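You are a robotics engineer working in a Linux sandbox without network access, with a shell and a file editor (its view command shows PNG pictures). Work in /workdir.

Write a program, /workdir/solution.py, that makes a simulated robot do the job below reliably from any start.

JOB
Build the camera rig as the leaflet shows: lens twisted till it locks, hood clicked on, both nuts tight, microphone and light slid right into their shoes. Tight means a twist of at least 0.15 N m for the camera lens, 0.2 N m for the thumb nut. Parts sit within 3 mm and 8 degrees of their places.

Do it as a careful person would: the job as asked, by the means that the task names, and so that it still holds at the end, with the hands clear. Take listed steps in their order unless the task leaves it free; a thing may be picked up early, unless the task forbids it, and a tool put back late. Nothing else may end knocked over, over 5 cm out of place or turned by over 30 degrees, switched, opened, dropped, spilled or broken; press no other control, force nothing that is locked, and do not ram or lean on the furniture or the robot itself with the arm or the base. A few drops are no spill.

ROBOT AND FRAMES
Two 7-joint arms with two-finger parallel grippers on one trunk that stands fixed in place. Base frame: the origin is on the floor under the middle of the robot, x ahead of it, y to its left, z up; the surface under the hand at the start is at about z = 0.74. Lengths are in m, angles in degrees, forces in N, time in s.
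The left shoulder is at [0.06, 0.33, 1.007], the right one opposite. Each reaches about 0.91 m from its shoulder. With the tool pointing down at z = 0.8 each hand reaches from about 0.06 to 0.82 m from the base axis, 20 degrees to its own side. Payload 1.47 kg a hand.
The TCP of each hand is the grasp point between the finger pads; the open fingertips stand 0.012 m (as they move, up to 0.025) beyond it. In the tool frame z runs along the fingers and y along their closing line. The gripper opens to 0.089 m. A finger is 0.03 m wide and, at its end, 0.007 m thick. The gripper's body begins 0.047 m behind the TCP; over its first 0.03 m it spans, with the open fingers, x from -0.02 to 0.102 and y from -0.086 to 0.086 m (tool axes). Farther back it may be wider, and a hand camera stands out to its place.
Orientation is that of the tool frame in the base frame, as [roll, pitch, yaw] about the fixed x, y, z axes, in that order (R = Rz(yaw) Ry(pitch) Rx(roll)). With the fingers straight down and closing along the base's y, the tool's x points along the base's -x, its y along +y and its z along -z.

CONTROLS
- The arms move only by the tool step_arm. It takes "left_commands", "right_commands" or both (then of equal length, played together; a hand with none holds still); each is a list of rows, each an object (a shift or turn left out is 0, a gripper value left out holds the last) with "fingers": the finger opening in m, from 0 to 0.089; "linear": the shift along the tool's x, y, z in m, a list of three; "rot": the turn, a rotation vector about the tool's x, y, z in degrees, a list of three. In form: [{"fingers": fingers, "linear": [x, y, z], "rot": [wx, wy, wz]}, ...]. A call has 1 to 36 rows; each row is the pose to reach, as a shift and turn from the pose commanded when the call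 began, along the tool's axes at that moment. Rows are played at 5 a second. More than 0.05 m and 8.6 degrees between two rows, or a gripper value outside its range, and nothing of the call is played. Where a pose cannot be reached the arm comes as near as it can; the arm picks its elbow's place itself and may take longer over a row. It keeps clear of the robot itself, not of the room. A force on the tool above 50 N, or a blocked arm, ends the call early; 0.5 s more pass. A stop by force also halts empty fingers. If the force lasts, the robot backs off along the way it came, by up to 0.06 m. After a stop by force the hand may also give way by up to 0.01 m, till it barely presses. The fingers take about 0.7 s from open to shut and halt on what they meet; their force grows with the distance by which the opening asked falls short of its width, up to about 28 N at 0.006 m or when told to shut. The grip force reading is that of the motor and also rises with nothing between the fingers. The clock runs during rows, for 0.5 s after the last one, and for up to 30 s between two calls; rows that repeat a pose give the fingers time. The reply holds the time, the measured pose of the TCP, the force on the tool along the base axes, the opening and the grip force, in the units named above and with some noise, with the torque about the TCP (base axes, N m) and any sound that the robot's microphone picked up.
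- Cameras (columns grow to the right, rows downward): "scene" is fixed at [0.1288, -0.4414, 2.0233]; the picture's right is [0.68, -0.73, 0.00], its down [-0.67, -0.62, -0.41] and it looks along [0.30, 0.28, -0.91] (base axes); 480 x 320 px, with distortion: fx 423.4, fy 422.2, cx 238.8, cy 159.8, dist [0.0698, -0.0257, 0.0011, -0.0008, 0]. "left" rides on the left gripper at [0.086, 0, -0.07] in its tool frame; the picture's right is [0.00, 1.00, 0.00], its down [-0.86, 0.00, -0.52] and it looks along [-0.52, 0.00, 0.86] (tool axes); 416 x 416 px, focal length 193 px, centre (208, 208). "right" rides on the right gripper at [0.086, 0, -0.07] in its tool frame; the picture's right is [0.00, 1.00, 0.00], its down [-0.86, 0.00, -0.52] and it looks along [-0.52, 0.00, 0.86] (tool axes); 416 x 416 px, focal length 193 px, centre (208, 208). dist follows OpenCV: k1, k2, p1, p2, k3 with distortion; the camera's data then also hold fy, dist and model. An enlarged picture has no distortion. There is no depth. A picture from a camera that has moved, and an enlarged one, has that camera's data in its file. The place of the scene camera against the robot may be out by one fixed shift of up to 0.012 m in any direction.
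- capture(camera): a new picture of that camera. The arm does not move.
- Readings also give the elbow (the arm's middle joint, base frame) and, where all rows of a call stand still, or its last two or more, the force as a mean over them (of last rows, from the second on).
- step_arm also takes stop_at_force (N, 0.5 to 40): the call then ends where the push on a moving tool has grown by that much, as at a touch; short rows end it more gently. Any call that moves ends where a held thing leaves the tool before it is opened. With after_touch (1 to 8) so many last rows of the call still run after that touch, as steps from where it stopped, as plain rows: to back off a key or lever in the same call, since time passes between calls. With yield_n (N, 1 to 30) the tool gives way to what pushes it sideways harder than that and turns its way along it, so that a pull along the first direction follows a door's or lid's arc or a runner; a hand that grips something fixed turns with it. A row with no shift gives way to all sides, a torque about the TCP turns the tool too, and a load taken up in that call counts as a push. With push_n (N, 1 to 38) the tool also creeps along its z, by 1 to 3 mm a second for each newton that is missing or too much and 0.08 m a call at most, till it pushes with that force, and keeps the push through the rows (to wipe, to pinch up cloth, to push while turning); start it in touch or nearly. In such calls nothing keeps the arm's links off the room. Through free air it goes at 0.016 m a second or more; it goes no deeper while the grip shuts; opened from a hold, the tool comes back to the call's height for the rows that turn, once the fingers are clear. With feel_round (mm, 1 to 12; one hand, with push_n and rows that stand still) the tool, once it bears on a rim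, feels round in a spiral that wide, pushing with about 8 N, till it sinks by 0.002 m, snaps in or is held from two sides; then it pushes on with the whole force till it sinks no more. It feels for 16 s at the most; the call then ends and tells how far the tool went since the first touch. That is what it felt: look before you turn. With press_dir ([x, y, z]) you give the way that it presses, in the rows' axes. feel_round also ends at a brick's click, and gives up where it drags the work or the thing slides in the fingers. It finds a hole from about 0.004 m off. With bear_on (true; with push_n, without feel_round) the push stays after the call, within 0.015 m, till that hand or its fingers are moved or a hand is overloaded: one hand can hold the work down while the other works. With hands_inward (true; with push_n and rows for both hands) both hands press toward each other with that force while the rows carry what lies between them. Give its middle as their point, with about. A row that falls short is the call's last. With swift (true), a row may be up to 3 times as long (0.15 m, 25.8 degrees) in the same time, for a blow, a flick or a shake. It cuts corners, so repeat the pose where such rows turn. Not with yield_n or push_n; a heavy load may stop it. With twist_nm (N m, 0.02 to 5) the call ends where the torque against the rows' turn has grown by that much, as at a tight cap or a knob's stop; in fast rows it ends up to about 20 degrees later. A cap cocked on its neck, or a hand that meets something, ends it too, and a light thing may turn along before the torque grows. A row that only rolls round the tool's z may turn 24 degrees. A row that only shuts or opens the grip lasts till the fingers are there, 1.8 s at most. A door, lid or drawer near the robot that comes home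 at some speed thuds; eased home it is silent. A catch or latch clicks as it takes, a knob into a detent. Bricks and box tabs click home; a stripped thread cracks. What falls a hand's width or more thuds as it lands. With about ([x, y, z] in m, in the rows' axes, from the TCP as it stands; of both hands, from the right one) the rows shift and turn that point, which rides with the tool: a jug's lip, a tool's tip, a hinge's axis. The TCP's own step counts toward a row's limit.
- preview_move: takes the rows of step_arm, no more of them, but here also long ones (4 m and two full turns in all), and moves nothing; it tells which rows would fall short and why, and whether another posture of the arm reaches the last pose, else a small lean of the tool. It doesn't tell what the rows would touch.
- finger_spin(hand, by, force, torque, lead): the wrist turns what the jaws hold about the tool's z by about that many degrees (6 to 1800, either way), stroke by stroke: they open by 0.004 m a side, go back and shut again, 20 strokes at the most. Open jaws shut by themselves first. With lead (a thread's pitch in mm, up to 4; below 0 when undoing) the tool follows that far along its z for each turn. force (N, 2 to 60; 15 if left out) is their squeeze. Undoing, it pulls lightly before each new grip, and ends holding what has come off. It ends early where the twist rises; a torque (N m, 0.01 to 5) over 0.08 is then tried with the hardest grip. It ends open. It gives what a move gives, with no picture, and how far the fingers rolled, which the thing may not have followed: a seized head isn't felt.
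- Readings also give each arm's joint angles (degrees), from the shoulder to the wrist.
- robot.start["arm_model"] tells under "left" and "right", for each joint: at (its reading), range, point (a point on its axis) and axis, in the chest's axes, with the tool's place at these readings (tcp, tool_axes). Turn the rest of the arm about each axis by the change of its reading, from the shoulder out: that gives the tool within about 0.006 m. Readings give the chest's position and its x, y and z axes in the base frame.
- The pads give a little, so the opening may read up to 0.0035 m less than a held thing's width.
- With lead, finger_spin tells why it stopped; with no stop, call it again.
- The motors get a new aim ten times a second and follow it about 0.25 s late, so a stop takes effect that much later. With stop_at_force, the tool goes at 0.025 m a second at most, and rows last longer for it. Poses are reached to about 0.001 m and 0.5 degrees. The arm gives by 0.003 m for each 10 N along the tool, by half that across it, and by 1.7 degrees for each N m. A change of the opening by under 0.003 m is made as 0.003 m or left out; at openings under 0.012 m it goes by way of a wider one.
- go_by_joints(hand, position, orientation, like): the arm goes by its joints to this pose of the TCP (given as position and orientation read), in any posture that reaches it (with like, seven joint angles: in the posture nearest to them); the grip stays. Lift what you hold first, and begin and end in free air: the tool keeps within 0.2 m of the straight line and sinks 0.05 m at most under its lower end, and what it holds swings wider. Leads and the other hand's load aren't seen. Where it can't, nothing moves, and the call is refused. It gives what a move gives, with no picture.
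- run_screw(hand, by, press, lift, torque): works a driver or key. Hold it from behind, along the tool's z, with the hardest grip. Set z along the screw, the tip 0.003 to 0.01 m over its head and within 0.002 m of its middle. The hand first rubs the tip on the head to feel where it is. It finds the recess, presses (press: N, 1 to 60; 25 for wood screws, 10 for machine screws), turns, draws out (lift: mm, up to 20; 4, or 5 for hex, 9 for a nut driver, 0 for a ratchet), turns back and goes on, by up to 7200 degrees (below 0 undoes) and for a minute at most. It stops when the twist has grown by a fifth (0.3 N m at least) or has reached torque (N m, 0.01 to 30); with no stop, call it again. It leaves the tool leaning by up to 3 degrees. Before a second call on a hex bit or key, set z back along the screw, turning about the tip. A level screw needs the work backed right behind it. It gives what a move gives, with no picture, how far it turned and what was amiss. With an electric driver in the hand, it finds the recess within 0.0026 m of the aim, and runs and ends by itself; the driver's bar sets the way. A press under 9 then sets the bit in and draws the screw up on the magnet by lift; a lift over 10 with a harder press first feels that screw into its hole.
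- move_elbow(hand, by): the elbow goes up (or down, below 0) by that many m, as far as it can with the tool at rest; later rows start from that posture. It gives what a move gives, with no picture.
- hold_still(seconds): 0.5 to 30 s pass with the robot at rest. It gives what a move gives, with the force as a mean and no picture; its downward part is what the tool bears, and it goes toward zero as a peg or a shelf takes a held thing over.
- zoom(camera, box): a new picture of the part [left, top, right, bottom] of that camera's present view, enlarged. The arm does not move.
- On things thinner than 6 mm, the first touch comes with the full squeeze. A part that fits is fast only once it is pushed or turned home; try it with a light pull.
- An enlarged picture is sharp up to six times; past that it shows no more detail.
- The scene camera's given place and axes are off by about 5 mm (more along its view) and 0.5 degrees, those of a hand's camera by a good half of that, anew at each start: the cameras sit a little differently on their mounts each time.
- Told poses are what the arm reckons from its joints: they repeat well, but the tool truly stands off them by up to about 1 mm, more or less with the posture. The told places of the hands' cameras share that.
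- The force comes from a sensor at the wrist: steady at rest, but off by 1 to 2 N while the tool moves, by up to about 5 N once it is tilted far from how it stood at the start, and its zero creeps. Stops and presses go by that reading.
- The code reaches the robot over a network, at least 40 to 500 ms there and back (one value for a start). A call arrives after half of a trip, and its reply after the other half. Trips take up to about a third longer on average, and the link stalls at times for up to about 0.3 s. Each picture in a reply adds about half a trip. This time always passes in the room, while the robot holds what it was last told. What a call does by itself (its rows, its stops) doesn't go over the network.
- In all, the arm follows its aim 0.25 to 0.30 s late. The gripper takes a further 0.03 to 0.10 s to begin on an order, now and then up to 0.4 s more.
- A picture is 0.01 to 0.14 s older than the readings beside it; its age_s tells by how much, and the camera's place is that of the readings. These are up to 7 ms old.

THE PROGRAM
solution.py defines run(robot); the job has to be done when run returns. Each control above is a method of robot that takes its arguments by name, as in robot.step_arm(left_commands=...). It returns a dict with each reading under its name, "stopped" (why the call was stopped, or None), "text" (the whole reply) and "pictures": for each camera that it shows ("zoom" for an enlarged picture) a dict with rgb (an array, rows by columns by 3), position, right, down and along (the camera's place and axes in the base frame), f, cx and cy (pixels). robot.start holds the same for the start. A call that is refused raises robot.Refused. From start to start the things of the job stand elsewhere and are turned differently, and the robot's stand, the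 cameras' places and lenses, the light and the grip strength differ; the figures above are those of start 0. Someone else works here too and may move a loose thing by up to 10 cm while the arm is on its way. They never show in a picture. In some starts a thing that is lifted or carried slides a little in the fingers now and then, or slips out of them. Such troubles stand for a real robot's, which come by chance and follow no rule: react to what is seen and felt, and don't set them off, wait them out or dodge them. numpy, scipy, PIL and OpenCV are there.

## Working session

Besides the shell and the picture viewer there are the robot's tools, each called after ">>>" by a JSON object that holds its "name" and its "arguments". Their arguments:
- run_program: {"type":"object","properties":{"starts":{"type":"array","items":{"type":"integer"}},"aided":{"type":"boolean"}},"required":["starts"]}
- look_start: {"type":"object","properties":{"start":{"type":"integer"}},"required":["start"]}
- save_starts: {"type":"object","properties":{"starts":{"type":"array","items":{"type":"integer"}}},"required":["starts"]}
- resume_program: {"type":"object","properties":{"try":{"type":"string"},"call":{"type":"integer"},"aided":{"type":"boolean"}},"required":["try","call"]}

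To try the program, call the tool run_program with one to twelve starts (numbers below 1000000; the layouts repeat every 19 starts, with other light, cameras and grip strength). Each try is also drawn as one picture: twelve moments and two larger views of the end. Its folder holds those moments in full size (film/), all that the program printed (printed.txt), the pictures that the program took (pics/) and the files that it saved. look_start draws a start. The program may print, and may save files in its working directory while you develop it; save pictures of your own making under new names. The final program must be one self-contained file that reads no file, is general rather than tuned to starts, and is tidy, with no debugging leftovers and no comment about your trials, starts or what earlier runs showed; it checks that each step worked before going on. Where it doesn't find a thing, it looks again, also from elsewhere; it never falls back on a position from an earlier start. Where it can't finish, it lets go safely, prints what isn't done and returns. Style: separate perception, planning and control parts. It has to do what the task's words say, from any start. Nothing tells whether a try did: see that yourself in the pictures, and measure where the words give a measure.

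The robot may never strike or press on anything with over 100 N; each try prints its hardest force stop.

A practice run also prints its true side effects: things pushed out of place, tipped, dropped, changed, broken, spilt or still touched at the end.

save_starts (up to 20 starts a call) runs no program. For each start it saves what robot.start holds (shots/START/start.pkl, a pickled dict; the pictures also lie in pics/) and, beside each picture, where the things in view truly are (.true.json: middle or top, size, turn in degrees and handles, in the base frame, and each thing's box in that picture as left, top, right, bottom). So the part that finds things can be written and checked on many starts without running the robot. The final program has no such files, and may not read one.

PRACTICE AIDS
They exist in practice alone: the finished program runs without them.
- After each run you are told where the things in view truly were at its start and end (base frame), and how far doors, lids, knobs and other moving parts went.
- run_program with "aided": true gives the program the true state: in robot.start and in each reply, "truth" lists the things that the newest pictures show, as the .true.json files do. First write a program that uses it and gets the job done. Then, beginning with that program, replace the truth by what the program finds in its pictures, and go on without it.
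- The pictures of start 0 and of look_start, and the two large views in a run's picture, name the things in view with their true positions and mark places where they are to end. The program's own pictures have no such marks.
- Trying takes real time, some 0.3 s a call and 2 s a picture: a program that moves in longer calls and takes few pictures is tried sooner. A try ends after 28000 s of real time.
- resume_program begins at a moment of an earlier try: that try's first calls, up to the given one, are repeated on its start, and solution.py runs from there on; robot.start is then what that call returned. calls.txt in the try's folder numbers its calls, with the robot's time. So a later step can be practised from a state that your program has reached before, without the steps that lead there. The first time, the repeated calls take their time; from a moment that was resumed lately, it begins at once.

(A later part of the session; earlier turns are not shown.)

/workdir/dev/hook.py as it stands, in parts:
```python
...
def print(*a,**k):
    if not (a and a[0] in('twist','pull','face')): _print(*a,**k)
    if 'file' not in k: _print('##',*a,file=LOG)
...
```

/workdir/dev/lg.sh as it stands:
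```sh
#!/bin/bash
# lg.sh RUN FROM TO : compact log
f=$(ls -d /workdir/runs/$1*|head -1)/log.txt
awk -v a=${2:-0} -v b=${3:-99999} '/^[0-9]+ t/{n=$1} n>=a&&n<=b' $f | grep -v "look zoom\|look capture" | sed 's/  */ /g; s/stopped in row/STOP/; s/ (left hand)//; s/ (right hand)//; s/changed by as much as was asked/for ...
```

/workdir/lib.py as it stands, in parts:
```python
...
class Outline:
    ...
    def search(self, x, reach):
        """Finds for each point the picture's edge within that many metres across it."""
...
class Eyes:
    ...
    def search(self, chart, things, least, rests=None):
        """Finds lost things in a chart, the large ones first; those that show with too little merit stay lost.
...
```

```bash
cd /workdir && grep -n "^##" runs/045_start39/log.txt | head -5; W=250 dev/lg.sh 045_start39 76 135 | grep -v "find \|locate_"
```

```text
120:## camera: the right hand did not get to its pose (it fell short)
135:## camera: there is no free way for the right arm
151:## camera: there is no free way for the right arm
158:## camera: the right hand did not get to its pose (it fell short)
724:## BUILT
76 t175 cpu2.6 park>travel>rise l [ 482.6 -37.8 1000.4] F[0.2 0.8 0. ] g88.7 
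77 t179 park>travel>swing go_by_joints l [ 329.9 419.8 1100.1] F[0.3 0.3 0.3] g88.7 
78 t181 enter>travel>rise r [ 649.1 -110.2 1000. ] F[-0.3 0. -0.1] g31.1 
79 t184 enter>travel>swing go_by_joints r [442.6 2.3 999.3] F[ 0.2 -0.1 -0.1] g31.1 
80 t187 take_hold>enter>glide r [442.3 2.5 858.7] F[-0.3 -0.1 0.1] g84.4 
 locate camera moved 0.9 mm 0.2 deg [0.86, 0.79] err[-0.7 0.4 0.2] 
82 t191 pick>take_hold>glide r [442.1 2.8 813.9] F[-0.1 0. 0.1] g84.4 
 locate camera moved 0.4 mm 0.1 deg [0.85, 0.77] err[-0.8 0.3 0.5] 
84 t196 take_hold>close_in>touch {'saf': 6} r [442.2 2.5 773.6] F[-0.2 0.2 -0.1] g84.4 
85 t197 take_hold>grip>set_fingers r [442.2 2.6 773.9] F[-0.12 0.2 0.21] g66.1 
86 t199 bring>pick>glide r [441.6 3.2 803.8] F[-0.2 0.4 -3.6] g66.1 
 low way [804, 804, 816, 829, 829] turn 162
 preview every row is in reach
88 t205 hand_over>carry>glide r [476.1 -9.5 817.8] F[-1.3 -0.2 -3.8] g66.1 ['right hand out of reach, approached as far as the arm can: row 18 (row 18: joint 7 at its end (1 is at the shoulder); short by 0.002 m and 4.0 degrees)']
89 t206 hand_over>carry>glide r [476.4 -10.2 818.1] F[-1.2 -0.8 -3.6] g66.1 ['right hand out of reach, approached as far as the arm can: row 1 (row 1: joint 7 at its end (1 is at the shoulder); short by 0.002 m and 5.0 degrees)']
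## camera: the right hand did not get to its pose (it fell short)
90 t208 work>recover>rise r [476.4 -10.3 820.6] F[-1.2 -0.3 -3.7] g66.1 ['right hand out of reach, approached as far as the arm can: row 1 (row 1: joint 7 at its end (1 is at the shoulder); short by 0.011 m and 0.0 degrees)']
 plan camera [('left', 'tilt 15', 'tcp', array([-48.21, 30.96, 22. ]), 'gap 53')] True
 low way [821, 821, 825, 829, 829] turn 66
 preview right hand would fall short: row 2 (row 2: joint 7 at its end (1 is at the shoulder); short by 0.013 m and 32.0 degrees; another posture of the arm re
 NO LOW WAY after 1
92 t210 carry>travel>rise r [476.1 -9.8 823. ] F[-1.3 -0.2 -3.3] g66.1 ['right hand out of reach, approached as far as the arm can: row 1 (row 1: joint 7 at its end (1 is at the shoulder); short by 0.017 m and 0.0 degrees)']
 REFUSED go_by_joints it found no way there; nothing moved
 REFUSED go_by_joints it found no way there; nothing moved
 REFUSED go_by_joints it found no way there; nothing moved
 REFUSED go_by_joints it found no way there; nothing moved
 REFUSED go_by_joints it found no way there; nothing moved
 REFUSED go_by_joints it found no way there; nothing moved
 REFUSED go_by_joints it found no way there; nothing moved
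 REFUSED go_by_joints it found no way there; nothing moved
## camera: there is no free way for the right arm
93 t218 work>recover>rise r [476.5 -10. 824.7] F[-1.5 -0.9 -3.6] g66.1 ['right hand out of reach, approached as far as the arm can: row 1 (row 1: joint 7 at its end (1 is at the shoulder); short by 0.016 m and 0.0 degrees)']
 low way [825, 825, 819, 813, 813] turn 34
 preview right hand would fall short: row 2, 3, 4, 5, 6 (row 2: joint 7 at its end (1 is at the shoulder); short by 0.014 m and 17.0 degrees; another posture o
 NO LOW WAY after 1
96 t221 carry>travel>rise r [475.7 -9.5 827.3] F[-1.3 -0.6 -3.8] g66.1 ['right hand out of reach, approached as far as the arm can: row 1 (row 1: joint 7 at its end (1 is at the shoulder); short by 0.016 m and 0.0 degrees)']
 REFUSED go_by_joints it found no way there; nothing moved
 REFUSED go_by_joints it found no way there; nothing moved
 REFUSED go_by_joints it found no way there; nothing moved
 REFUSED go_by_joints it found no way there; nothing moved
 REFUSED go_by_joints it found no way there; nothing moved
 REFUSED go_by_joints it found no way there; nothing moved
 REFUSED go_by_joints it found no way there; nothing moved
 REFUSED go_by_joints it found no way there; nothing moved
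## camera: there is no free way for the right arm
97 t230 work>recover>rise r [475.8 -9.5 830.3] F[-1.2 -0.7 -3.7] g66.1 ['right hand out of reach, approached as far as the arm can: row 1 (row 1: joint 7 at its end (1 is at the shoulder); short by 0.013 m and 0.0 degrees)']
 plan camera [('left', 'tilt 15', 'tcp', array([-48.21, 30.96, 22. ]), 'gap 53')] True
 low way [830, 830, 829, 829, 829] turn 66
 preview every row is in reach
99 t233 hand_over>carry>glide r [476.1 -9.3 830.4] F[-1.1 -0.5 -4. ] g66.1 ['right hand out of reach, approached as far as the arm can: row 2 (row 2: joint 7 at its end (1 is at the shoulder); short by 0.002 m and 5.0 degrees)']
100 t234 hand_over>carry>glide r [476.3 -10. 828.8] F[-1.2 -0.4 -3.9] g66.1 ['right hand out of reach, approached as far as the arm can: row 1 (row 1: joint 7 at its end (1 is at the shoulder); short by 0.002 m and 3.0 degrees)']
## camera: the right hand did not get to its pose (it fell short)
101 t235 work>recover>rise r [476.4 -9.9 831.8] F[-1.1 -0.2 -3.9] g66.1 ['right hand out of reach, approached as far as the arm can: row 1 (row 1: joint 7 at its end (1 is at the shoulder); short by 0.013 m and 0.0 degrees)']
 plan camera [('left', 'tilt 15', 'tcp', array([-48.21, 30.96, 22. ]), 'gap 53')] True
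 low way [832, 832, 830, 829, 829] turn 63
 preview every row is in reach
103 t240 hand_over>carry>glide r [501.6 -19.2 827.8] F[-0.87 -0.47 -3.96] g66.1 
105 t246 enter>travel>swing go_by_joints l [458.9 104.2 999.9] F[ 0.3 1. -0.3] g88.7 
106 t248 hand_over>enter>glide l [458.1 104.1 936.6] F[0.2 0.8 0.1] g58.0 
109 t253 bring>hand_over>glide l [457.5 51.1 882.5] F[ 0.3 1. -0.1] g58.0 
110 t256 hand_over>close_in>touch {'saf': 6} l [458.4 20.1 851.1] F[0.3 1. 0. ] g58.0 
111 t258 hand_over>grip>set_fingers l [458.2 20.1 851.1] F[0.15 0.91 0.31] g43.9 
112 t259 bring>hand_over>set_fingers r [501.5 -19.3 828.2] F[-0.87 -0.38 -1.88] g79.6 
113 t262 hand_over>back_off>glide r [ 501.3 -104.5 913.5] F[-0.8 -0.6 -0.9] g79.6 
115 t265 park>travel>rise r [ 500.4 -104.7 1000.1] F[-0.9 -0.7 -0.8] g79.6 
116 t270 park>travel>swing go_by_joints r [ 329.5 -419.5 1099.7] F[-0.5 -0.1 -0.1] g79.6 
 low way [851, 851, 857, 862, 862] turn 94
 preview every row is in reach
118 t276 lined_up>carry>glide l [598.7 -61.5 861.9] F[ 0.42 0.77 -3.26] g43.9 
119 t280 enter>travel>swing go_by_joints r [ 428.6 -37.1 1000.3] F[-2.1 -1.5 0.3] g79.6 
120 t283 post_watch>enter>glide r [428.7 -37. 878.6] F[-2.3 -1.6 0.2] g87.7 
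123 t289 cpu3.1 drop_in>lined_up>glide l [599.5 -61.6 862.9] F[ 0.2 0.7 -3.5] g43.9 
124 t292 drop_in>lined_up>touch {'saf': 4} l [599.3 -61.8 830.4] F[ 0.1 0.9 -3.4] g43.9 
127 t298 cpu3.1 drop_in>lined_up>settle l [599.2 -61.9 830.5] F[ 0.3 0.8 -3.4] g43.9 
128 t299 drop_in>lined_up>settle l [599.2 -61.8 830.2] F[ 0.2 1. -3.4] g43.9 
129 t300 drop_in>lined_up>settle l [599.5 -61.8 831.4] F[ 0.2 1. -3.4] g43.9 
130 t303 drop_in>slide_home>touch {'saf': 5} l [599.3 -62.4 818.3] F[ 0.4 0.8 -2. ] g43.9 STOP 6: force 
131 t304 drop_in>let_go>set_fingers l [600. -61.8 818.5] F[ 0.31 0.83 -0.58] g52.4 
132 t306 let_go>back_off>glide l [599. -46.7 876.3] F[0.4 0.9 0. ] g52.4 
STATE 3 call 134
STATE 4 call 134
 plan lens [('left', 'tilt 45', 'tcp', array([ 7.01, 0. , 34.01]), 'gap 72'), ('left', 'tilt 57', 'tcp', array([ 7.01, 0. , 34.01]), 'gap 63')] False
135 t335 cpu24.9 park>travel>rise r [ 429.1 -36.8 1000.1] F[-2.1 -1.7 0. ] g87.7 
```

```bash
cd /workdir && cat src/40_kin.py; sed -n '/def likely_moves/,/^def /p' src/32_fit.py; sed -n '/def moves/,/^def /p' src/32_fit.py
```

```text
# ======================================================================================
# Planning: arm kinematics
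# ======================================================================================

def rotations(axis, angles):
    """A stack of rotations about the y axis (1) or the z axis (2); angles in radians."""
    c, s = np.cos(angles), np.sin(angles)
    r = np.zeros(np.shape(angles) + (3, 3))
    i, j = (2, 0) if axis == 1 else (0, 1)
    r[..., axis, axis] = 1
    r[..., i, i] = r[..., j, j] = c
    r[..., j, i], r[..., i, j] = s, -s
    return r


class Kinematics:
    """Forward and closed-form inverse kinematics of one arm; the last joint is the free one."""

    UPPER = np.array([0.0525, 0, 0.293])
    FORE = np.array([-0.0775, 0, 0.3425])
    HAND = np.array([-0.076, 0, 0.2468])
    TOOL = np.diag([-1.0, -1.0, 1.0])

    def __init__(self, start, hand):
        model = start["arm_model"][hand]
        self.shoulder = np.array(start["chest position"]) + model["point"][0]
        self.limits = np.array(model["range"], float)
        self.side = 1.0 if hand == "left" else -1.0
        self.signs = np.where(np.arange(7) % 2 == 0, np.sign(model["axis"][0][2]), 1.0)

    def forward(self, joints):
        """The tool's pose, and the places of the shoulder, the elbow and the wrist."""
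        q = np.radians(joints) * self.signs
        r = rotations(2, q[0]) @ rotations(1, q[1]) @ rotations(2, q[2])
        elbow = self.shoulder + r @ self.UPPER
        r = r @ rotations(1, q[3])
        wrist = elbow + r @ self.FORE
        r = r @ rotations(2, q[4]) @ rotations(1, q[5])
        tool = pose(r @ rotations(2, q[6]) @ self.TOOL, wrist + r @ self.HAND)
        return tool, np.array([self.shoulder, elbow, wrist])

    def postures(self, tool):
        """All postures that reach a pose, and how awkward each is."""
        q7 = np.radians(np.arange(-172.0, 173.0, 2.0))
        r6 = tool[:3, :3] @ self.TOOL @ rotations(2, -q7)
        span = tool[:3, 3] - r6 @ self.HAND - self.shoulder
        a, b = np.linalg.norm(self.UPPER), np.linalg.norm(self.FORE)
        bend = (np.sum(span ** 2, 1) - a * a - b * b) / (2 * a * b)
        from_other = np.linalg.norm((span + 2 * self.shoulder * EY)[:, :2], axis=1)
        keep = (np.abs(bend) < 0.985) & (from_other > 0.22)
        q7, r6, u, bend = q7[keep], r6[keep], unit(span[keep]), np.arccos(bend[keep])
        q4 = bend + np.arctan2(*self.UPPER[::2]) - np.arctan2(*self.FORE[::2])
        r4 = rotations(1, q4)
        u3 = unit(self.UPPER + r4 @ self.FORE)
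        v3 = np.cross(EY, u3)
        along, across = np.sum(r4[:, :, 2] * u3, 1), np.sum(r4[:, :, 2] * v3, 1)
        y6 = r6[:, :, 1]
        lean = np.sum(y6 * u, 1)
        e1 = unit(y6 - lean[:, None] * u)
        c = -along * lean / (across * np.sqrt(np.maximum(1 - lean ** 2, 1e-12)))
        s = np.sqrt(np.maximum(1 - c ** 2, 0))
        found, costs = [], []
        for way in (1, -1):
            v = c[:, None] * e1 + way * s[:, None] * np.cross(u, e1)
            r3 = np.stack([u, v, np.cross(u, v)], 2) @ np.stack([u3, v3, np.cross(u3, v3)], 1)
            wrist = np.swapaxes(r3 @ r4, 1, 2) @ r6
            q5 = np.arctan2(-wrist[:, 0, 1], wrist[:, 1, 1])
            q6 = np.arctan2(-wrist[:, 2, 0], wrist[:, 2, 2])
            level = unit(np.cross(EZ, u))
            swivel = np.degrees(np.arctan2(r3[:, 2, 1], np.sum(r3[:, :, 1] * level, 1)))
            for flip in (1, -1):
                q2 = flip * np.arccos(np.clip(r3[:, 2, 2], -1, 1))
                q1 = np.arctan2(flip * r3[:, 1, 2], flip * r3[:, 0, 2])
                q3 = np.arctan2(flip * r3[:, 2, 1], -flip * r3[:, 2, 0])
                q = np.degrees(np.column_stack([q1, q2, q3, q4, q5, q6, q7])) * self.signs
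                room = np.minimum(q - self.limits[:, 0], self.limits[:, 1] - q)
                good = (np.abs(c) < 1) & (room.min(1) > 4) & (np.abs(swivel) < 100)
                cost = (((swivel + self.side * 10) / 50) ** 2 + (q[:, 2] / 130) ** 2 + (q[:, 4] / 130) ** 2
                        + np.sum((np.maximum(35 - room, 0) / 20) ** 2, 1)
                        + (np.maximum(35 - np.degrees(bend), 0) / 15) ** 2
                        + (np.maximum(20 - q[:, 5], 0) / 40) ** 2)
                found.append(q[good])
                costs.append(cost[good])
        return np.vstack(found), np.concatenate(costs)

    @staticmethod
    def leap(a, b):
        """The largest turn between two postures; the first and third joint may undo each other where they line up."""
        step, bend = b - a, np.radians((a[1] + b[1]) / 2)
        step[[0, 2]] = step[0] + step[2] * np.cos(bend), step[2] * np.sin(bend)
        return np.abs(step).max()

    def best(self, tool, near=None, weight=1.0):
        """The most comfortable posture for a pose and its cost; None if there is none."""
        q, cost = self.postures(tool)
        if not len(q):
            return None, np.inf
        moved = 0 if near is None else weight * np.sum(((q - near) / 150) ** 2, 1)
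        k = np.argmin(cost + moved)
        return q[k], cost[k]

def likely_moves(views, things, covers, moves, grid, count):
    """Of a grid of moves, the few that lay the things' outlines best on the views' edges."""
    scores = np.zeros(len(moves))
    for view, thing in itertools.product(views, things):
        outline = outline_of(view, thing, covers, lambda _: inverse(view.camera) @ thing.pose)
        outline.trace(None)
        if len(outline.points):
            stride = len(outline.points) // 150 + 1
            seen = inverse(view.camera) @ moves @ thing.pose
            pixels = view.project(outline.points[::stride] @ seen[:, :3, :3].transpose(0, 2, 1) + seen[:, None, :3, 3])
            scores += stride * view.edge_strength(pixels, outline.normals[::stride], np.median(outline.scale) * MM).sum(1)
    chosen = []
    for _ in range(count):
        chosen.append(moves[scores.argmax()])
        scores[np.abs(grid - grid[scores.argmax()]).max(1) < 2] = -np.inf
    return np.array(chosen)


def support(hits, expected=0):
    def moves(self, span, degrees):
        """A grid of moves in the plane, up to a span in mm and an angle; also each one's grid indices."""
        count = int(min(np.radians(degrees) * self.thing.kind.radius / (2 * MM), 10)) if self.spread[self.plane[2]] else 0
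        grid = np.mgrid[-(span // 2):span // 2 + 1, -(span // 2):span // 2 + 1, -count:count + 1].reshape(3, -1).T
        vectors = np.zeros((len(grid), 6))
        vectors[:, self.plane] = grid * (2 * MM, 2 * MM, np.radians(degrees) / max(count, 1))
        moves = np.tile(np.eye(4), (len(grid), 1, 1))
        moves[:, :3, :3], moves[:, :3, 3] = Rotation.from_rotvec(vectors[:, 3:]).as_matrix(), vectors[:, :3]
        return self.axes @ moves @ inverse(self.axes), grid


def outline_of(view, thing, covers, placing, unknowns=None):
```

```bash
cd /workdir && grep -n "^##" runs/045_start53/log.txt | head -1; n=$(grep -n "^## lens" runs/045_start53/log.txt | cut -d: -f1); sed -n "$((n-8)),$((n+22))p" runs/045_start53/log.txt | grep -v "look zoom" | sed 's/  */ /g' | cut -c1-260; echo; grep -c "out of reach" runs/04[2-5]_*/log.txt | grep -v ":0"; sed -n 86,89p runs/045_start39/calls.txt | cut -c1-300
```

```text
318:## lens: the left hand did not get to its pose (it fell short)
255 t487 twist_on>taps>settle l [ 538.4 -107.3 792.4] F[ 2.2 -0.9 -0.6] g53.2 
256 t489 twist_on>taps>settle l [ 538.4 -107.4 792.4] F[2.8 2.1 1.8] g53.2 
257 t490 twist_on>taps>settle l [ 536.5 -109.1 791.8] F[0.4 3.4 2.8] g53.2 
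258 t491 twist_on>taps>touch {'stop_at_force': 2.5} l [ 536.3 -109.3 791.7] F[0. 3.2 2.7] g53.2 stopped in row 3 (left hand): changed by as much as was asked 
259 t492 twist_on>taps>glide l [ 536.7 -109.2 791.9] F[-1.3 4.7 3.4] g53.2 
260 t494 twist_on>taps>glide l [ 538.4 -108.8 791.8] F[-0.9 9.9 6.5] g53.2 
261 t495 lined_up><genexpr>>touch {'stop_at_force': 4} l [ 537.9 -108.6 792.1] F[2.2 7.3 4.3] g53.2 
262 t497 lined_up><genexpr>>touch {'stop_at_force': 4} l [ 514.9 -114. 790.8] F[ 0.5 0.1 -1.8] g53.2 
## lens: the left hand did not get to its pose (it fell short)
263 t500 work>recover>rise l [ 517.1 -113.3 997.1] F[ 0.4 0.2 -1.5] g53.2 
264 t502 work>recover>rise r [ 585.8 -179.3 1000.4] F[-1.3 -0.9 1.5] g87.6 
 plan lens [('left', 'tilt 57', 'tcp', array([ 7.03, 0.73, 33.61]), 'gap 62')] False
 STALE base [ 6.81 -1.3 1.24] tilt 0
 STALE camera [ 7.32 -0.4 0.34] tilt 90
 locate_held lens moved 0.3 mm 0.0 deg [0.93] err[ 1.3 -0.8 0.6] 
266 t505 park>travel>swing go_by_joints r [ 329.8 -420. 1100.3] F[ 0. -0.3 0. ] g87.6 
 low way [1000, 1000, 897, 793, 793] turn 0
 preview every row is in reach
268 t509 lined_up>carry>glide l [ 515.2 -113.7 789.8] F[ 0.81 0.12 -1.64] g53.2 
269 t511 lined_up>carry>glide l [ 517.3 -107.6 793.2] F[ 0. 0.2 -1.4] g53.2 
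270 t514 enter>travel>swing go_by_joints r [ 586.9 -179.4 999.9] F[-1.3 -1. 1.4] g87.6 
271 t516 post_watch>enter>glide r [ 586.1 -178.9 966.8] F[-1.1 -0.8 1.1] g87.6 
 locate_rig base moved 6.1 mm 0.4 deg [0.78] err[ 0.6 -0.9 1.1] 
 locate_held lens moved 0.2 mm 0.2 deg [0.84] err[ 1.3 -0.6 0.3] 
274 t521 cpu3.2 twist_on>lined_up>glide l [ 511.1 -108. 793.1] F[ 0.2 0. -1.4] g53.2 
275 t523 twist_on>lined_up>touch {'stop_at_force': 4} l [ 530.2 -108.1 793.3] F[ 0.1 0.2 -1.6] g53.2 

runs/042_start22/log.txt:1
runs/042_start26/log.txt:4
runs/043_start32/log.txt:1
runs/043_start33/log.txt:3
runs/043_start37/log.txt:3
runs/044_start43/log.txt:2
runs/045_start39/log.txt:10
86 199.3 s step_arm
87 199.8 s preview_move
88 205.2 s step_arm
89 206.5 s step_arm
```

```bash
cd /workdir && for r in 50 46; do for n in $(grep -n "^## " runs/045_start$r/log.txt | grep -v "BUILT\|real\|slipped" | cut -d: -f1); do echo "=== $r"; sed -n "$((n-16)),$((n+1))p" runs/045_start$r/log.txt | grep -v "look zoom" | sed 's/  */ /g' | cut -c1-330; done; done
```

```text
=== 50
 locate_rig base moved 0.1 mm 0.1 deg [0.8] err[0.1 0.4 1.6] 
 locate_held right grip moved 0.1 mm 0.1 deg [0.97] err[1. 0.4 0.8] 
268 t552 cpu3.0 drop_in>lined_up>settle r [ 584.4 -116.2 908.2] F[-0.2 0.4 -0.3] g31.7 
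269 t554 drop_in>slide_home>touch {'stop_at_force': 5} r [ 584.5 -116.4 902.2] F[-0.2 0.1 0.2] g31.7 stopped in row 4 (right hand): changed by as much as was asked 
270 t560 drop_in>slide_home>press {'push_n': 8, 'feel_round': 3} r [ 584.8 -117.5 831.2] F[-0.36 -0.31 1.48] g30.5 stopped in row 5 (right hand): it sank and bears again, or is held from two sides ['the right tool went since the first touch: [0.0002, -0.001, -0.0604]']
271 t561 drop_in>slide_home>touch {'stop_at_force': 5} r [ 584.7 -117.6 831.2] F[-0.3 0.3 0.8] g30.5 stopped in row 2 (right hand): changed by as much as was asked 
272 t568 drop_in>slide_home>press {'push_n': 8, 'feel_round': 3} r [ 581.1 -118.9 831.2] F[-1.21 -0.03 7.26] g30.5 stopped in row 5 (right hand): it sank and bears again, or is held from two sides ['the right tool went since the first touch: [-0.004, -0.0014, 0.0]']
273 t570 slide_home>relax>nudge r [ 581. -118.8 834.4] F[-2.62 0.3 -1.18] g30.5 
274 t571 slide_home>relax>nudge r [ 580.8 -118.9 834.4] F[-1.15 0.33 -0.23] g30.5 
275 t572 drop_in>slide_home>touch {'stop_at_force': 5} r [ 580.9 -118.8 831.1] F[-0.2 0.5 0.7] g30.5 stopped in row 4 (right hand): changed by as much as was asked 
276 t578 drop_in>slide_home>press {'push_n': 8, 'feel_round': 5} r [ 578.9 -119.4 831.2] F[-2.19 -0.52 7.2 ] g30.5 stopped in row 5 (right hand): it sank and bears again, or is held from two sides ['the right tool went since the first touch: [-0.0021, -0.0009, 0.0003]']
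277 t580 slide_home>relax>nudge r [ 578.9 -119.7 834.5] F[ 1.32 2.08 -0.9 ] g30.5 
278 t581 drop_in>slide_home>touch {'stop_at_force': 5} r [ 578.9 -119.5 831.3] F[0.7 1.1 0.2] g30.5 stopped in row 3 (right hand): changed by as much as was asked 
279 t584 lined_up><genexpr>>touch {'stop_at_force': 4} r [ 580.3 -118.6 870.5] F[-0.8 0.1 0.1] g30.5 stopped in row 12 (right hand): changed by as much as was asked 
## right grip: the right grip did not go into its place
280 t587 work>recover>rise r [ 581.5 -118.7 999.2] F[ 0. 0.3 -0.4] g30.5 
=== 50
## left nut: it slipped
343 t723 recover>withdraw>set_fingers l [578.1 202.7 844.7] F[-0.11 0.03 0.27] g10.1 
344 t725 withdraw>back_off>glide l [578. 202.6 905.2] F[-0.1 0. 0.2] g10.1 
345 t727 work>recover>rise l [ 578. 202.9 1000.1] F[-0.3 -0.1 0.2] g10.1 
346 t729 scan>travel>swing go_by_joints l [400.8 310.7 999.4] F[ 0. -0.1 0.5] g10.1 
347 t731 find>scan>set_fingers l [ 401. 311.2 1000. ] F[-0.03 -0.2 0.6 ] g87.6 
349 t732 scan>travel>swing go_by_joints l [580.8 311. 999.6] F[ 0. -0.2 0.6] g87.6 
351 t734 scan>travel>swing go_by_joints l [490.5 200.9 999.9] F[ 0.3 -0.3 0.7] g87.6 
353 t736 scan>travel>swing go_by_joints l [580.4 90. 999.3] F[-0.3 -0.3 0.5] g87.6 
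355 t737 scan>travel>swing go_by_joints l [400.2 91. 999.3] F[ 0.1 -0.1 0.6] g87.6 
 review right nut 371 0.25; microphone 493 0.98
## review lost ['right nut']
 truly left nut [([0.611, 0.202, 0.747], 133.0, 0), ([0.583, 0.222, 0.747], 75.0, 0)]
=== 46
443 t1339 work>slide_in>settle r [590.1 -52.4 877.3] F[0.4 0.1 0. ] g25.7 
444 t1340 work>slide_in>settle r [590.2 -52.2 878.7] F[ 0.4 -0.1 -0.1] g25.7 
445 t1341 work>slide_in>settle r [590.3 -51.4 878.3] F[0.3 0. 0. ] g25.7 
446 t1343 work>slide_in>touch {'stop_at_force': 2} r [590. -52.4 874.9] F[0.4 0. 1.2] g25.7 stopped in row 4 (right hand): changed by as much as was asked 
447 t1345 work>slide_in>nudge r [590. -52.2 874.9] F[ 0.27 -0.08 0.66] g25.7 
448 t1346 work>slide_in>touch {'stop_at_force': 5} r [593.5 -52. 874.9] F[-0.4 -0.1 0.7] g25.7 stopped in row 4 (right hand): changed by as much as was asked 
449 t1348 slide_in>shove>nudge r [593.7 -52. 875. ] F[-4.03 -0.22 1.6 ] g25.7 
450 t1350 slide_in>shove>nudge r [593.9 -51.9 875. ] F[-6. -0.23 2.2 ] g25.7 
451 t1352 slide_in>relax>nudge r [593.6 -52.7 876.1] F[-0.83 0.04 -0.15] g25.7 
452 t1353 slide_in>let_go>set_fingers r [593.6 -52.6 876.2] F[ 0.2 -0.05 0.31] g33.9 
453 t1355 let_go>back_off>glide r [595.4 -53.3 936.5] F[0.3 0.2 0.5] g33.9 
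 STALE microphone [20.3 0.17 -1.46] tilt 0
 locate_rig base moved 0.3 mm 0.1 deg [0.74] err[-0.4 -0.4 -0.5] 
 locate_seated microphone moved 21.7 mm 1.6 deg [0.82] err[-1. 0.1 -1.3] [21.63 1.57 1.63]
## microphone: the microphone is not in its place
456 t1366 cpu8.0 work>recover>rise l [ 624.9 98.6 1000.2] F[ 1.2 0.6 -0.5] g87.7 
```

```bash
cd /workdir && W=170 dev/lg.sh 045_start53 150 262 | grep -v "taps>settle\|taps>glide" ; for r in 39 46 47 48 50; do echo "== $r"; grep -n "twist_on>taps>touch\|twist_on>holds_fast\|screw_on>taps>touch" runs/045_start$r/log.txt | sed 's/  */ /g; s/{.*}//; s/stopped.*//' | cut -d: -f2 | cut -c1-110; done
```

```text
 locate_rig base moved 0.3 mm 0.0 deg [0.8] err[ 0.8 -1.3 1.2] 
 locate_held lens moved 0.2 mm 0.2 deg [0.89] err[ 1.4 -1.4 -0.2] 
151 t346 cpu3.1 twist_on>lined_up>settle l [ 536.4 -107.7 793.4] F[ 0.2 -0.4 -1.4] g53.6 
152 t348 twist_on>lined_up>settle l [ 536.9 -107.7 793.3] F[ 0.4 0. -1.5] g53.6 
157 t355 twist_on>taps>touch {'saf': 2.5} l [ 545.1 -107.3 792.5] F[-0.4 0.7 -1.1] g53.6 STOP 10: force 
158 t357 twist_on>shove>nudge l [ 545.1 -107.3 792.6] F[ 0.4 0.09 -2.79] g53.6 
159 t359 twist_on>shove>nudge l [ 545.1 -107.3 792.6] F[-2.8 1.48 -1.44] g53.6 
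160 t360 twist_on>twist>turn_by l [ 545.1 -107.3 792.6] F[-2.89 1.34 -1.18] g53.6 
161 t366 work>twist_on>twist {'twist_nm': 0.15} l [ 545.3 -112.1 791.3] F[-2.96 1.87 -1.43] g53.6 
162 t367 twist_on>holds_fast>nudge l [ 544.8 -111.9 791.3] F[ 1.02 0.65 -3.83] g53.6 
163 t369 twist_on>holds_fast>nudge l [ 545.4 -112.3 791.4] F[-2.58 1.99 -2.06] g53.6 
169 t378 twist_on>taps>touch {'saf': 2.5} l [ 539.5 -108.3 792.4] F[ 0.7 -0.3 -0.3] g53.6 STOP 5: force 
174 t384 twist_on>taps>touch {'saf': 2.5} l [ 538.6 -108.9 795.1] F[ 0.2 3.1 -2.2] g53.6 STOP 4: force 
180 t392 twist_on>taps>touch {'saf': 2.5} l [ 539. -106.5 792.7] F[ 0.7 -2.6 -2.2] g53.6 STOP 5: force 
185 t398 twist_on>taps>touch {'saf': 2.5} l [ 538.6 -108.5 792.5] F[0.4 2.6 0.5] g53.6 STOP 4: force 
191 t406 twist_on>taps>touch {'saf': 2.5} l [ 540. -107.1 794.7] F[-0.2 -0.5 -2.5] g53.6 STOP 5: force 
196 t412 twist_on>taps>touch {'saf': 2.5} l [ 539.4 -107.4 792.3] F[-0.4 -0.4 -0.3] g53.2 STOP 4: force 
201 t419 twist_on>taps>touch {'saf': 2.5} l [ 539.1 -108.5 793.4] F[ 0.1 3. -4. ] g53.2 STOP 4: force 
207 t426 twist_on>taps>touch {'saf': 2.5} l [ 539.9 -106.6 793.5] F[ 0.1 -2.4 -3.8] g53.2 STOP 6: force 
213 t434 twist_on>taps>touch {'saf': 2.5} l [ 538.9 -108.7 792.3] F[ 0.5 1.4 -0.1] g53.2 STOP 4: force 
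219 t442 twist_on>taps>touch {'saf': 2.5} l [ 540.1 -108.1 795.5] F[ 0.2 0.9 -2.7] g53.2 STOP 5: force 
224 t448 twist_on>taps>touch {'saf': 2.5} l [ 539.4 -106.8 792.4] F[-0.7 -1.9 -0.2] g53.2 STOP 6: force 
229 t454 twist_on>taps>touch {'saf': 2.5} l [ 538.8 -108.7 792.6] F[ 0.3 2. -0.5] g53.2 STOP 3: force 
235 t462 twist_on>taps>touch {'saf': 2.5} l [ 540.2 -107.2 795.5] F[ 0.2 -1.7 -3.6] g53.2 STOP 5: force 
240 t468 twist_on>taps>touch {'saf': 2.5} l [ 539.2 -108.2 791.8] F[0.4 1.2 2.3] g53.2 STOP 4: force 
246 t476 twist_on>taps>touch {'saf': 2.5} l [ 539.5 -108.9 794.4] F[ 0.6 2.9 -4.2] g53.2 STOP 5: force 
252 t484 twist_on>taps>touch {'saf': 2.5} l [ 539.4 -106.6 793.5] F[ 1.1 -3.4 -2.8] g53.2 STOP 4: force 
258 t491 twist_on>taps>touch {'saf': 2.5} l [ 536.3 -109.3 791.7] F[0. 3.2 2.7] g53.2 STOP 3: force 
261 t495 lined_up><genexpr>>touch {'saf': 4} l [ 537.9 -108.6 792.1] F[2.2 7.3 4.3] g53.2 
262 t497 lined_up><genexpr>>touch {'saf': 4} l [ 514.9 -114. 790.8] F[ 0.5 0.1 -1.8] g53.2 
## lens: the left hand did not get to its pose (it fell short)
== 39
160 t393 twist_on>taps>touch  l [ 541.8 -110.8 794.1] F[-0.2 1.4 -1. ] g53.6 
164 t404 twist_on>holds_fast>nudge l [ 541.1 -115.5 792. ] F[ 3.46 1.07 -0.86] g53.6 
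165 t406 twist_on>holds_fast>nudge l [ 542.1 -115.9 792. ] F[-0.62 1.93 0.11] g53.6 
356 t900 screw_on>taps>touch  r [599.8 -2. 872.6] F[1.1 2.3 0. ] g25.9 
394 t1142 screw_on>taps>touch  r [ 600. -218.2 874.3] F[-1. 0.3 -0.7] g25.9 
399 t1151 screw_on>taps>touch  r [ 599.7 -217.9 872.5] F[-0.4 0.1 0.1] g24.8 
== 46
158 t381 twist_on>taps>touch  l [547.3 -98.3 793.8] F[-0.6 -0.3 -1.5] g53.0 
163 t393 twist_on>holds_fast>nudge l [ 547. -102.6 792. ] F[ 2.62 -1.09 -2.25] g53.0 
164 t395 twist_on>holds_fast>nudge l [ 547.2 -102.9 792. ] F[-2.57 1.42 0.32] g53.0 
350 t837 screw_on>taps>touch  r [616.4 7.6 874.9] F[0.3 0. 0.5] g26.1 
353 t843 screw_on>taps>touch  r [615.3 7.2 874.8] F[0.3 0. 0.4] g26.1 
358 t851 screw_on>taps>touch  r [617. 5.9 873.7] F[ 0.3 -0.2 0.1] g26.1 
363 t859 screw_on>taps>touch  r [615.2 7.9 874.8] F[0.7 0.2 0.8] g26.1 
368 t867 screw_on>taps>touch  r [615.9 5.7 871.1] F[ 3. 0.6 -1. ] g25.0 
404 t1099 screw_on>taps>touch  r [ 601.6 -209.1 874.4] F[ 0.6 -0.3 1.1] g26.9 
409 t1107 screw_on>taps>touch  r [ 601. -209.1 874.3] F[ 0.9 -0.6 0.6] g26.9 
414 t1116 screw_on>taps>touch  r [ 602.3 -210.8 870.7] F[ 0.7 -1. 0.6] g26.9 
== 47
165 t360 twist_on>taps>touch  l [ 537.3 -223.6 789.8] F[-0.5 -0.7 -1.9] g53.6 
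170 t366 twist_on>taps>touch  l [ 537.1 -223.8 789.5] F[-0.1 -0.4 -1.5] g53.6 
173 t371 twist_on>taps>touch  l [ 540.4 -224.8 790.9] F[ 2.5 -3.6 -1.9] g53.6 
178 t383 twist_on>holds_fast>nudge l [ 539.6 -227.8 791.9] F[ 4.58 -3.09 -5.09] g53.6 
179 t385 twist_on>holds_fast>nudge l [ 540.9 -228.1 791.4] F[ 0.32 -0.71 -4.72] g53.6 
369 t814 screw_on>taps>touch  r [ 606.4 -123.7 872.2] F[ 0.6 0.4 -1.1] g27.0 
422 t1073 screw_on>taps>touch  r [ 598.9 -340. 876.2] F[ 0.4 -0.2 0.6] g25.1 
426 t1079 screw_on>taps>touch  r [ 597.8 -339.6 876.3] F[ 0.4 -0.1 0.3] g25.1 
429 t1084 screw_on>taps>touch  r [ 600.2 -339.4 872.5] F[1.1 0.8 0.3] g25.1 
== 48
151 t330 twist_on>taps>touch  l [542.9 -55.8 792.4] F[ 0.3 -1.8 -3.2] g53.6 
156 t342 twist_on>holds_fast>nudge l [542.7 -60.1 790.6] F[ 3.62 -0.9 -1.37] g53.6 
157 t344 twist_on>holds_fast>nudge l [542.9 -60.2 790.7] F[-1.36 0.56 0.62] g53.6 
== 50
150 t308 twist_on>taps>touch  l [501.9 -18.9 793.4] F[ 0.9 0. -0.8] g52.8 
155 t319 twist_on>holds_fast>nudge l [502.1 -23.4 791.4] F[ 2.7 0.02 -0.41] g53.3 
156 t321 twist_on>holds_fast>nudge l [503.2 -23.6 791.9] F[-1.55 0.54 0.49] g53.3 
380 t784 screw_on>taps>touch  l [549.4 93.4 875.3] F[-0.7 -0.1 0.9] g25.2 
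383 t789 screw_on>taps>touch  l [548.3 93.5 872.4] F[-0.4 -0.6 0.9] g25.2 
418 t1010 screw_on>taps>touch  l [ 577.9 -118.3 876. ] F[-0.4 -0.1 0.9] g26.9 
423 t1017 screw_on>taps>touch  l [ 577.7 -118.1 875.9] F[-0.3 0.1 1.1] g26.9 
428 t1024 screw_on>taps>touch  l [ 578.9 -119.3 875.9] F[-0.3 0.1 1.2] g26.9 
432 t1030 screw_on>taps>touch  l [ 577.5 -116.8 875.9] F[-0.3 0. 1. ] g26.9 
436 t1036 screw_on>taps>touch  l [ 576.7 -119.2 875.4] F[-0.4 0.5 1. ] g26.9 
441 t1043 screw_on>taps>touch  l [ 579.3 -117.7 876. ] F[0. 0.1 1. ] g26.9 
446 t1050 screw_on>taps>touch  l [ 576.1 -118.3 872.4] F[-0.8 -0.1 0.6] g26.9 
```

```bash
cd /workdir && cat dev/tp.py | head -40; grep -n "remap\|\.sample(" src/*; ls runs/045_start42/ runs/045_start42/fit | tail -22 | tr '\n' ' '; sed -n '/^class Trouble/,/^def /p' src/00_head.py; head -30 src/00_head.py
```

```text
from ds import *
from lay import truth
def world(n):
    st=pickle.load(open(f'/workdir/shots/{n}/start.pkl','rb')); W=World(); tr=truth(n); set_truth(W,tr)
    class R: start=st
    Arms(R,W.hands); Eyes(R,W); P=Planner(W,st)
    for h in W.hands: h.joints=P.homes[h].joints; h.pose=h.aim=P.homes[h].poses[0]
    cl=np.vstack([t.cloud() for t in W.known()]); foot=cl[:,0].max()+0.02
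    y, height = np.meshgrid(np.arange(-0.8, 0.5, 0.012), np.arange(0, 0.28, 0.01))
    pts=[np.column_stack([foot + 0.7 * height.ravel(), y.ravel(), TABLE_Z + height.ravel()])]
    for t in tr:
        if 'sail' in t['name']: pts.append(apply(flat_pose(*t['centre'][:2],t['yaw']),Shape().box((-25,25),(-66,66),(0,75)).cloud))
    W.clutter=np.vstack(pts)
    W.bare=np.mgrid[cl[:,0].min():foot:0.0025,cl[:,1].min():cl[:,1].max():0.0025].reshape(2,-1).T
    return W,P
def desc(r): return 'NONE' if not r else '>'.join('%s%.0f'%(x.hand.name[0],angle_between(x.poses[-1][:3,2],-EZ)) for x in (r[0],r[2]))
if __name__=='__main__':
  for n in map(int,sys.argv[1:]):
    W,P=world(n); out=[]; t00=time.time()
    b=W.base
    out.append('cal%d,%d'%tuple(len(list(P.calibration_tour(h))) for h in W.hands)+' st%d,%d'%tuple(len(list(P.stations(h))) for h in W.hands))
    s=P.base_site()
    if s: out.append('base%s '%((s.seat-b.pose)[:2,3]*1000).round()+desc(P.transfer(b,s))); b.put(s.seat)
    for t in list(W.things.values())[1:]:
        if t.name=='lens':
            for li in (P.in_the_way,P.hemmed_in):
                for u in li():
                    f=P.stopover(u); out.append('[aside %s %s]'%(u.name,f and desc(f[1])))
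                    if f: u.put(f[0].seat); W.pair_up()
        W.pair_up()
        if t.known:
            t0=time.time(); site=rig_site(t)
            r=P.transfer(t,site); x=desc(r)
            if not r:
                f=P.stopover(t,site); x='via(%s)'%(f and desc(f[1]))
            if r and t.name=='hood':
                pl=r[2]; h=pl.hand; h.pose=pl.poses[2]; h.joints=P.postures(h,pl.poses)[-1]; h.gap=0.057
                s=P.steadying(h.other,W.things['camera'],Fitter.CAMERA_HOLDS,[pl.poses[-1]]); x+=' hold%s'%(s and round(angle_between(s.poses[-1][:3,2],-EZ)))
                h.joints=P.homes[h].joints
            dt=time.time()-t0
src/30_vision.py:101:        return cv2.remap(image, pixels[..., 0], pixels[..., 1], cv2.INTER_LINEAR, borderMode=cv2.BORDER_REPLICATE)
src/30_vision.py:116:            strength[:, directions == k] = self.sample(np.sqrt(edges), pixels[:, directions == k])
src/30_vision.py:159:        profile = sum(self.view.sample(self.view.image, line + k * side) for k in (-1.5, 0, 1.5)) / 3
073_locate_rig.pkl 073_locate_seated.pkl 079_locate.pkl 081_locate.pkl 087_locate_held.pkl 091_locate_held.pkl 097_locate_held.pkl 105_locate_held.pkl 105_locate_rig.pkl 109_locate_held.pkl 109_locate_rig.pkl 117_locate_rig.pkl 117_locate_seated.pkl 123_locate.pkl 125_locate.pkl 129_locate_held.pkl 135_locate_held.pkl 135_locate_rig.pkl 139_locate_held.pkl 139_locate_rig.pkl 198_locate_rig.pkl 198_locate_seated.pkl class Trouble(Exception):
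    """A step did not work as planned."""


class Refusal(Trouble):
    """The robot refused a call; nothing moved."""


class WrongEnd(Trouble):
    """A part that looks the same from both ends was offered the wrong way round."""


# ======================================================================================
# Geometry
# ======================================================================================

def unit(v):
"""Builds the camera rig of the leaflet, step by step, with two arms and their hand cameras.

Parts of this file: geometry, models of the things, perception, planning, control, the job.
Lengths are in metres, angles in degrees, poses are 4 x 4 matrices.
"""
import collections
import contextlib
import functools
import itertools

import cv2
import numpy as np
from scipy import ndimage
from scipy.spatial import ConvexHull, cKDTree
from scipy.spatial.transform import Rotation

MM = 0.001
TABLE_Z = 0.74
EX, EY, EZ = np.eye(3)


class Trouble(Exception):
    """A step did not work as planned."""


class Refusal(Trouble):
    """The robot refused a call; nothing moved."""


class WrongEnd(Trouble):
```

```bash
cd /workdir && sed -n '/^class Thing/,$p' src/15_things.py; cat runs/04[2-5]_*/log.txt | grep "locate_seated" | python3 -c "
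import sys,re,numpy as np,collections
R=collections.defaultdict(list)
for l in sys.stdin:
    m=re.search(r'locate_seated (.*) moved .*\[([^\[]*)\]\s*$',l)
    R[m[1].split()[-1]].append([float(x) for x in m[2].split()])
for k,v in R.items():
    v=np.array(v); print(k,len(v),'depth',np.sort(v[:,0]).round(1)[[0,1,len(v)//2,-6,-5,-4,-3,-2,-1]],'side',np.sort(v[:,1]).round(1)[-4:],'ang',np.sort(v[:,2]).round(1)[-4:])
"
```

```text
class Thing:
    """One part and what is known of it.

    Its seat is its place on its host, the part that takes it; entry leads from there to where it first enters
    the host. Its carrier is the hand that holds it, the host it has entered, or None if it lies loose; local
    is its pose on that carrier. It is done once its joint has been finished and checked.
    """

    def __init__(self, name, kind, host=None, seat=None, entry=None):
        self.name, self.kind, self.host, self.seat, self.entry = name, kind, host, seat, entry
        self.carrier, self.local, self.width = None, np.eye(4), None
        self.found, self.done, self.last_seen = False, False, None

    @property
    def pose(self):
        return self.local if self.carrier is None else self.carrier.pose @ self.local

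    @property
    def fitted(self):
        return isinstance(self.carrier, Thing)

    @property
    def shape(self):
        return self.kind.shape if self.carrier else self.kind.shape_at(self.local)

    @property
    def known(self):
        return self.carrier.known if self.fitted else self.found

    def lose(self):
        self.last_seen = self.middle()
        self.local, self.carrier, self.found, self.done = self.pose, None, False, False

    def take(self, hand, where):
        if not isinstance(self.carrier, Hand):
            self.last_seen = self.middle()
        self.put(where, hand)
        self.width = hand.gap

    def put(self, where, carrier=None):
        self.carrier, self.found = carrier, True
        self.local = where if carrier is None else inverse(carrier.pose) @ where

    def propped(self):
        """Whether it lies on something other than the table or its own holder."""
        middle, up = self.middle()[2] - TABLE_Z, self.pose[2, :3]
        return not any(abs(apply(rest, self.kind.middle)[2] - middle) < 4 * MM and
                       any(angle_between((rest @ twin)[2, :3], up) < 16 for twin in self.kind.twins) for rest in self.kind.rests)

    def ground(self):
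        """Keeps a loose thing from being reckoned lower than the table."""
        self.put(raised(self.pose, max(TABLE_Z - apply(self.pose, self.kind.cloud)[:, 2].min(), 0)))

    def depth(self):
        return self.carrier.depth() + 1 if self.fitted else 0

    def middle(self):
        return apply(self.pose, self.kind.middle)

    def cloud(self):
        return apply(self.pose, self.shape.cloud)

    def surroundings(self):
        return self.middle() + 1.15 * (self.cloud() - self.middle()) + 0.012 * unit(self.cloud() - self.middle())

    def goal(self):
        return self.host.pose @ self.seat

    def misfit(self):
        """How far it is from its seat: along its way in, across that, and in degrees."""
        offset, outward = inverse(self.goal()) @ self.pose, unit(self.entry)
        gap = apply(offset, self.kind.middle) - self.kind.middle
        angle = angle_between(offset[:3, 2], EZ) if self.kind.round else min(
            difference(offset, twin)[1] for twin in self.kind.twins)
        return gap @ outward, np.linalg.norm(np.cross(gap, outward)), angle

    def has_entered(self):
        return np.all(np.less(self.misfit(), (np.linalg.norm(self.entry), 3 * MM, 8)))

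    def is_home(self):
        return np.all(np.less(self.misfit(), (2 * MM, 2.5 * MM, 6)))


class Hand:
    """One arm's last readings. aim is the pose it was last told, mount the told place of its camera in the
    tool frame, flaw how the camera truly sits against that, and tint how it shows the gripper's grey."""

    def __init__(self, name):
        self.name, self.side = name, 1 if name == "left" else -1
        self.pose = self.aim = self.joints = self.gap = self.force = self.torque = self.mount = self.other = None
        self.flaw, self.tint = np.eye(4), None

    def moment(self, point, axis):
        """The torque on the hand about an axis through a point."""
        return (self.torque + np.cross(self.pose[:3, 3] - point, self.force)) @ axis


class World:
    """All that is known: hands, parts, points on other things (clutter) and points of bare table.

    On the base, x runs along it and -y is the lens side.
    """

    def __init__(self):
        self.hands = left, right = Hand("left"), Hand("right")
        left.other, right.other = right, left
        self.clutter, self.bare = np.zeros((0, 3)), np.zeros((0, 2))
        kinds, self.things = make_kinds(), {}
        for name, host, seat, entry in [
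                ("base", None, None, 0),
                ("battery", "base", shift(0, 0.0325, 0.013), 7 * EZ),
                ("camera", "base", shift(0, 0.0045, 0.046) @ turn(EX, 90), 7 * EY),
                ("lens", "camera", shift(z=0.0452), 4 * EZ),
                ("hood", "lens", shift(z=0.041), 5 * EZ),
                ("left grip", "base", shift(-0.108, -0.0175, 0.013), 90 * EZ),
                ("right grip", "base", shift(0.108, -0.0175, 0.013), 90 * EZ),
                ("bar", "base", shift(0, -0.0175, 0.087), 18 * EZ),
                ("left nut", "base", shift(-0.108, -0.0175, 0.096), 9 * EZ),
                ("right nut", "base", shift(0.108, -0.0175, 0.096), 9 * EZ),
                ("microphone", "bar", shift(-0.048, 0.0071, 0.009), -17 * EY),
                ("light", "bar", shift(0.048, 0.0107, 0.009), -17 * EY),
                ("filter", "light", shift(0, -0.0065, 0.017), 30 * EZ)]:
            self.things[name] = Thing(name, kinds[name.split()[-1]], self.things.get(host), seat, entry * MM)
        self.base = self.things["base"]

    def known(self):
        return [thing for thing in self.things.values() if thing.known]

    def lost(self):
        return [thing for thing in self.things.values() if not thing.known and not thing.fitted]

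    def loose(self):
        return [thing for thing in self.known() if thing.carrier is None]

    def movable(self):
        """The parts that a knock could shift: loose ones, and fitted ones that nothing holds fast."""
        held_by = {"lens": "lens", "hood": "hood", "camera": "bar", "grip": "bar", "bar": "left nut", "nut": "bar"}
        fast = [t for t in self.known() for name, holder in held_by.items() if t.name.endswith(name) and self.things[holder].done]
        return [t for t in self.known() if t.host and (t.carrier is None or t.done and t not in fast)]

    def riders(self, host):
        """All that is fitted to a thing, or to that again."""
        direct = [thing for thing in self.things.values() if thing.carrier is host]
        return direct + [rider for thing in direct for rider in self.riders(thing)]

    def load(self, hand):
        return next((thing for thing in self.things.values() if thing.carrier is hand), None)

    def pair_up(self):
        """Of two loose parts alike, the one farther left is to go left."""
        for kind in ("grip", "nut"):
            left, right = self.things["left " + kind], self.things["right " + kind]
            if left in self.loose() and right in self.loose() and left.middle()[1] < right.middle()[1]:
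                left.local, right.local = right.local, left.local
battery 33 depth [-0.8 -0.7 -0.3 -0.2 -0.2 -0.1 -0.   0.1  0.2] side [0.7 0.7 1.  1. ] ang [1.  1.  1.2 1.2]
camera 31 depth [-0.4 -0.3 -0.2 -0.   0.   0.   0.1  0.1  0.1] side [0.6 0.6 0.8 1.2] ang [0.8 0.8 0.8 0.9]
lens 30 depth [-0.2 -0.2  0.1  0.4  0.4  0.7  1.2  1.3  2.1] side [0.3 0.6 0.9 1.2] ang [0.8 1.  1.  1.6]
hood 24 depth [-0.2 -0.   0.1  0.2  0.2  0.2  0.2  0.2  0.2] side [0.3 0.3 0.3 0.5] ang [0.4 0.5 0.6 0.9]
grip 48 depth [-0.9 -0.8 -0.   0.3  0.4  0.6  1.3  1.3  1.4] side [1.2 1.2 1.6 1.8] ang [0.9 1.  1.  1.4]
bar 24 depth [-0.2 -0.2 -0.   0.1  0.1  0.2  0.2  0.4  3.2] side [0.7 0.7 1.8 2.2] ang [0.4 0.4 0.4 1. ]
nut 45 depth [-0.4 -0.3  0.1  0.5  0.6  0.9  0.9  1.4  1.8] side [0.8 0.8 1.  1.5] ang [1.  1.  1.  1.1]
microphone 17 depth [-0.4 -0.3 -0.1 -0.  -0.  -0.  -0.  -0.  21.6] side [0.4 0.5 0.7 1.6] ang [0.8 0.8 1.  1.6]
light 15 depth [-0.5 -0.4 -0.2 -0.2 -0.1 -0.1 -0.1  0.2  0.3] side [0.7 0.7 0.9 1. ] ang [0.8 1.4 1.4 1.4]
filter 12 depth [-0.8 -0.5  0.1  0.1  0.1  0.2  0.3  0.5  0.6] side [0.8 0.9 0.9 1.2] ang [1.7 1.9 1.9 5.5]
```

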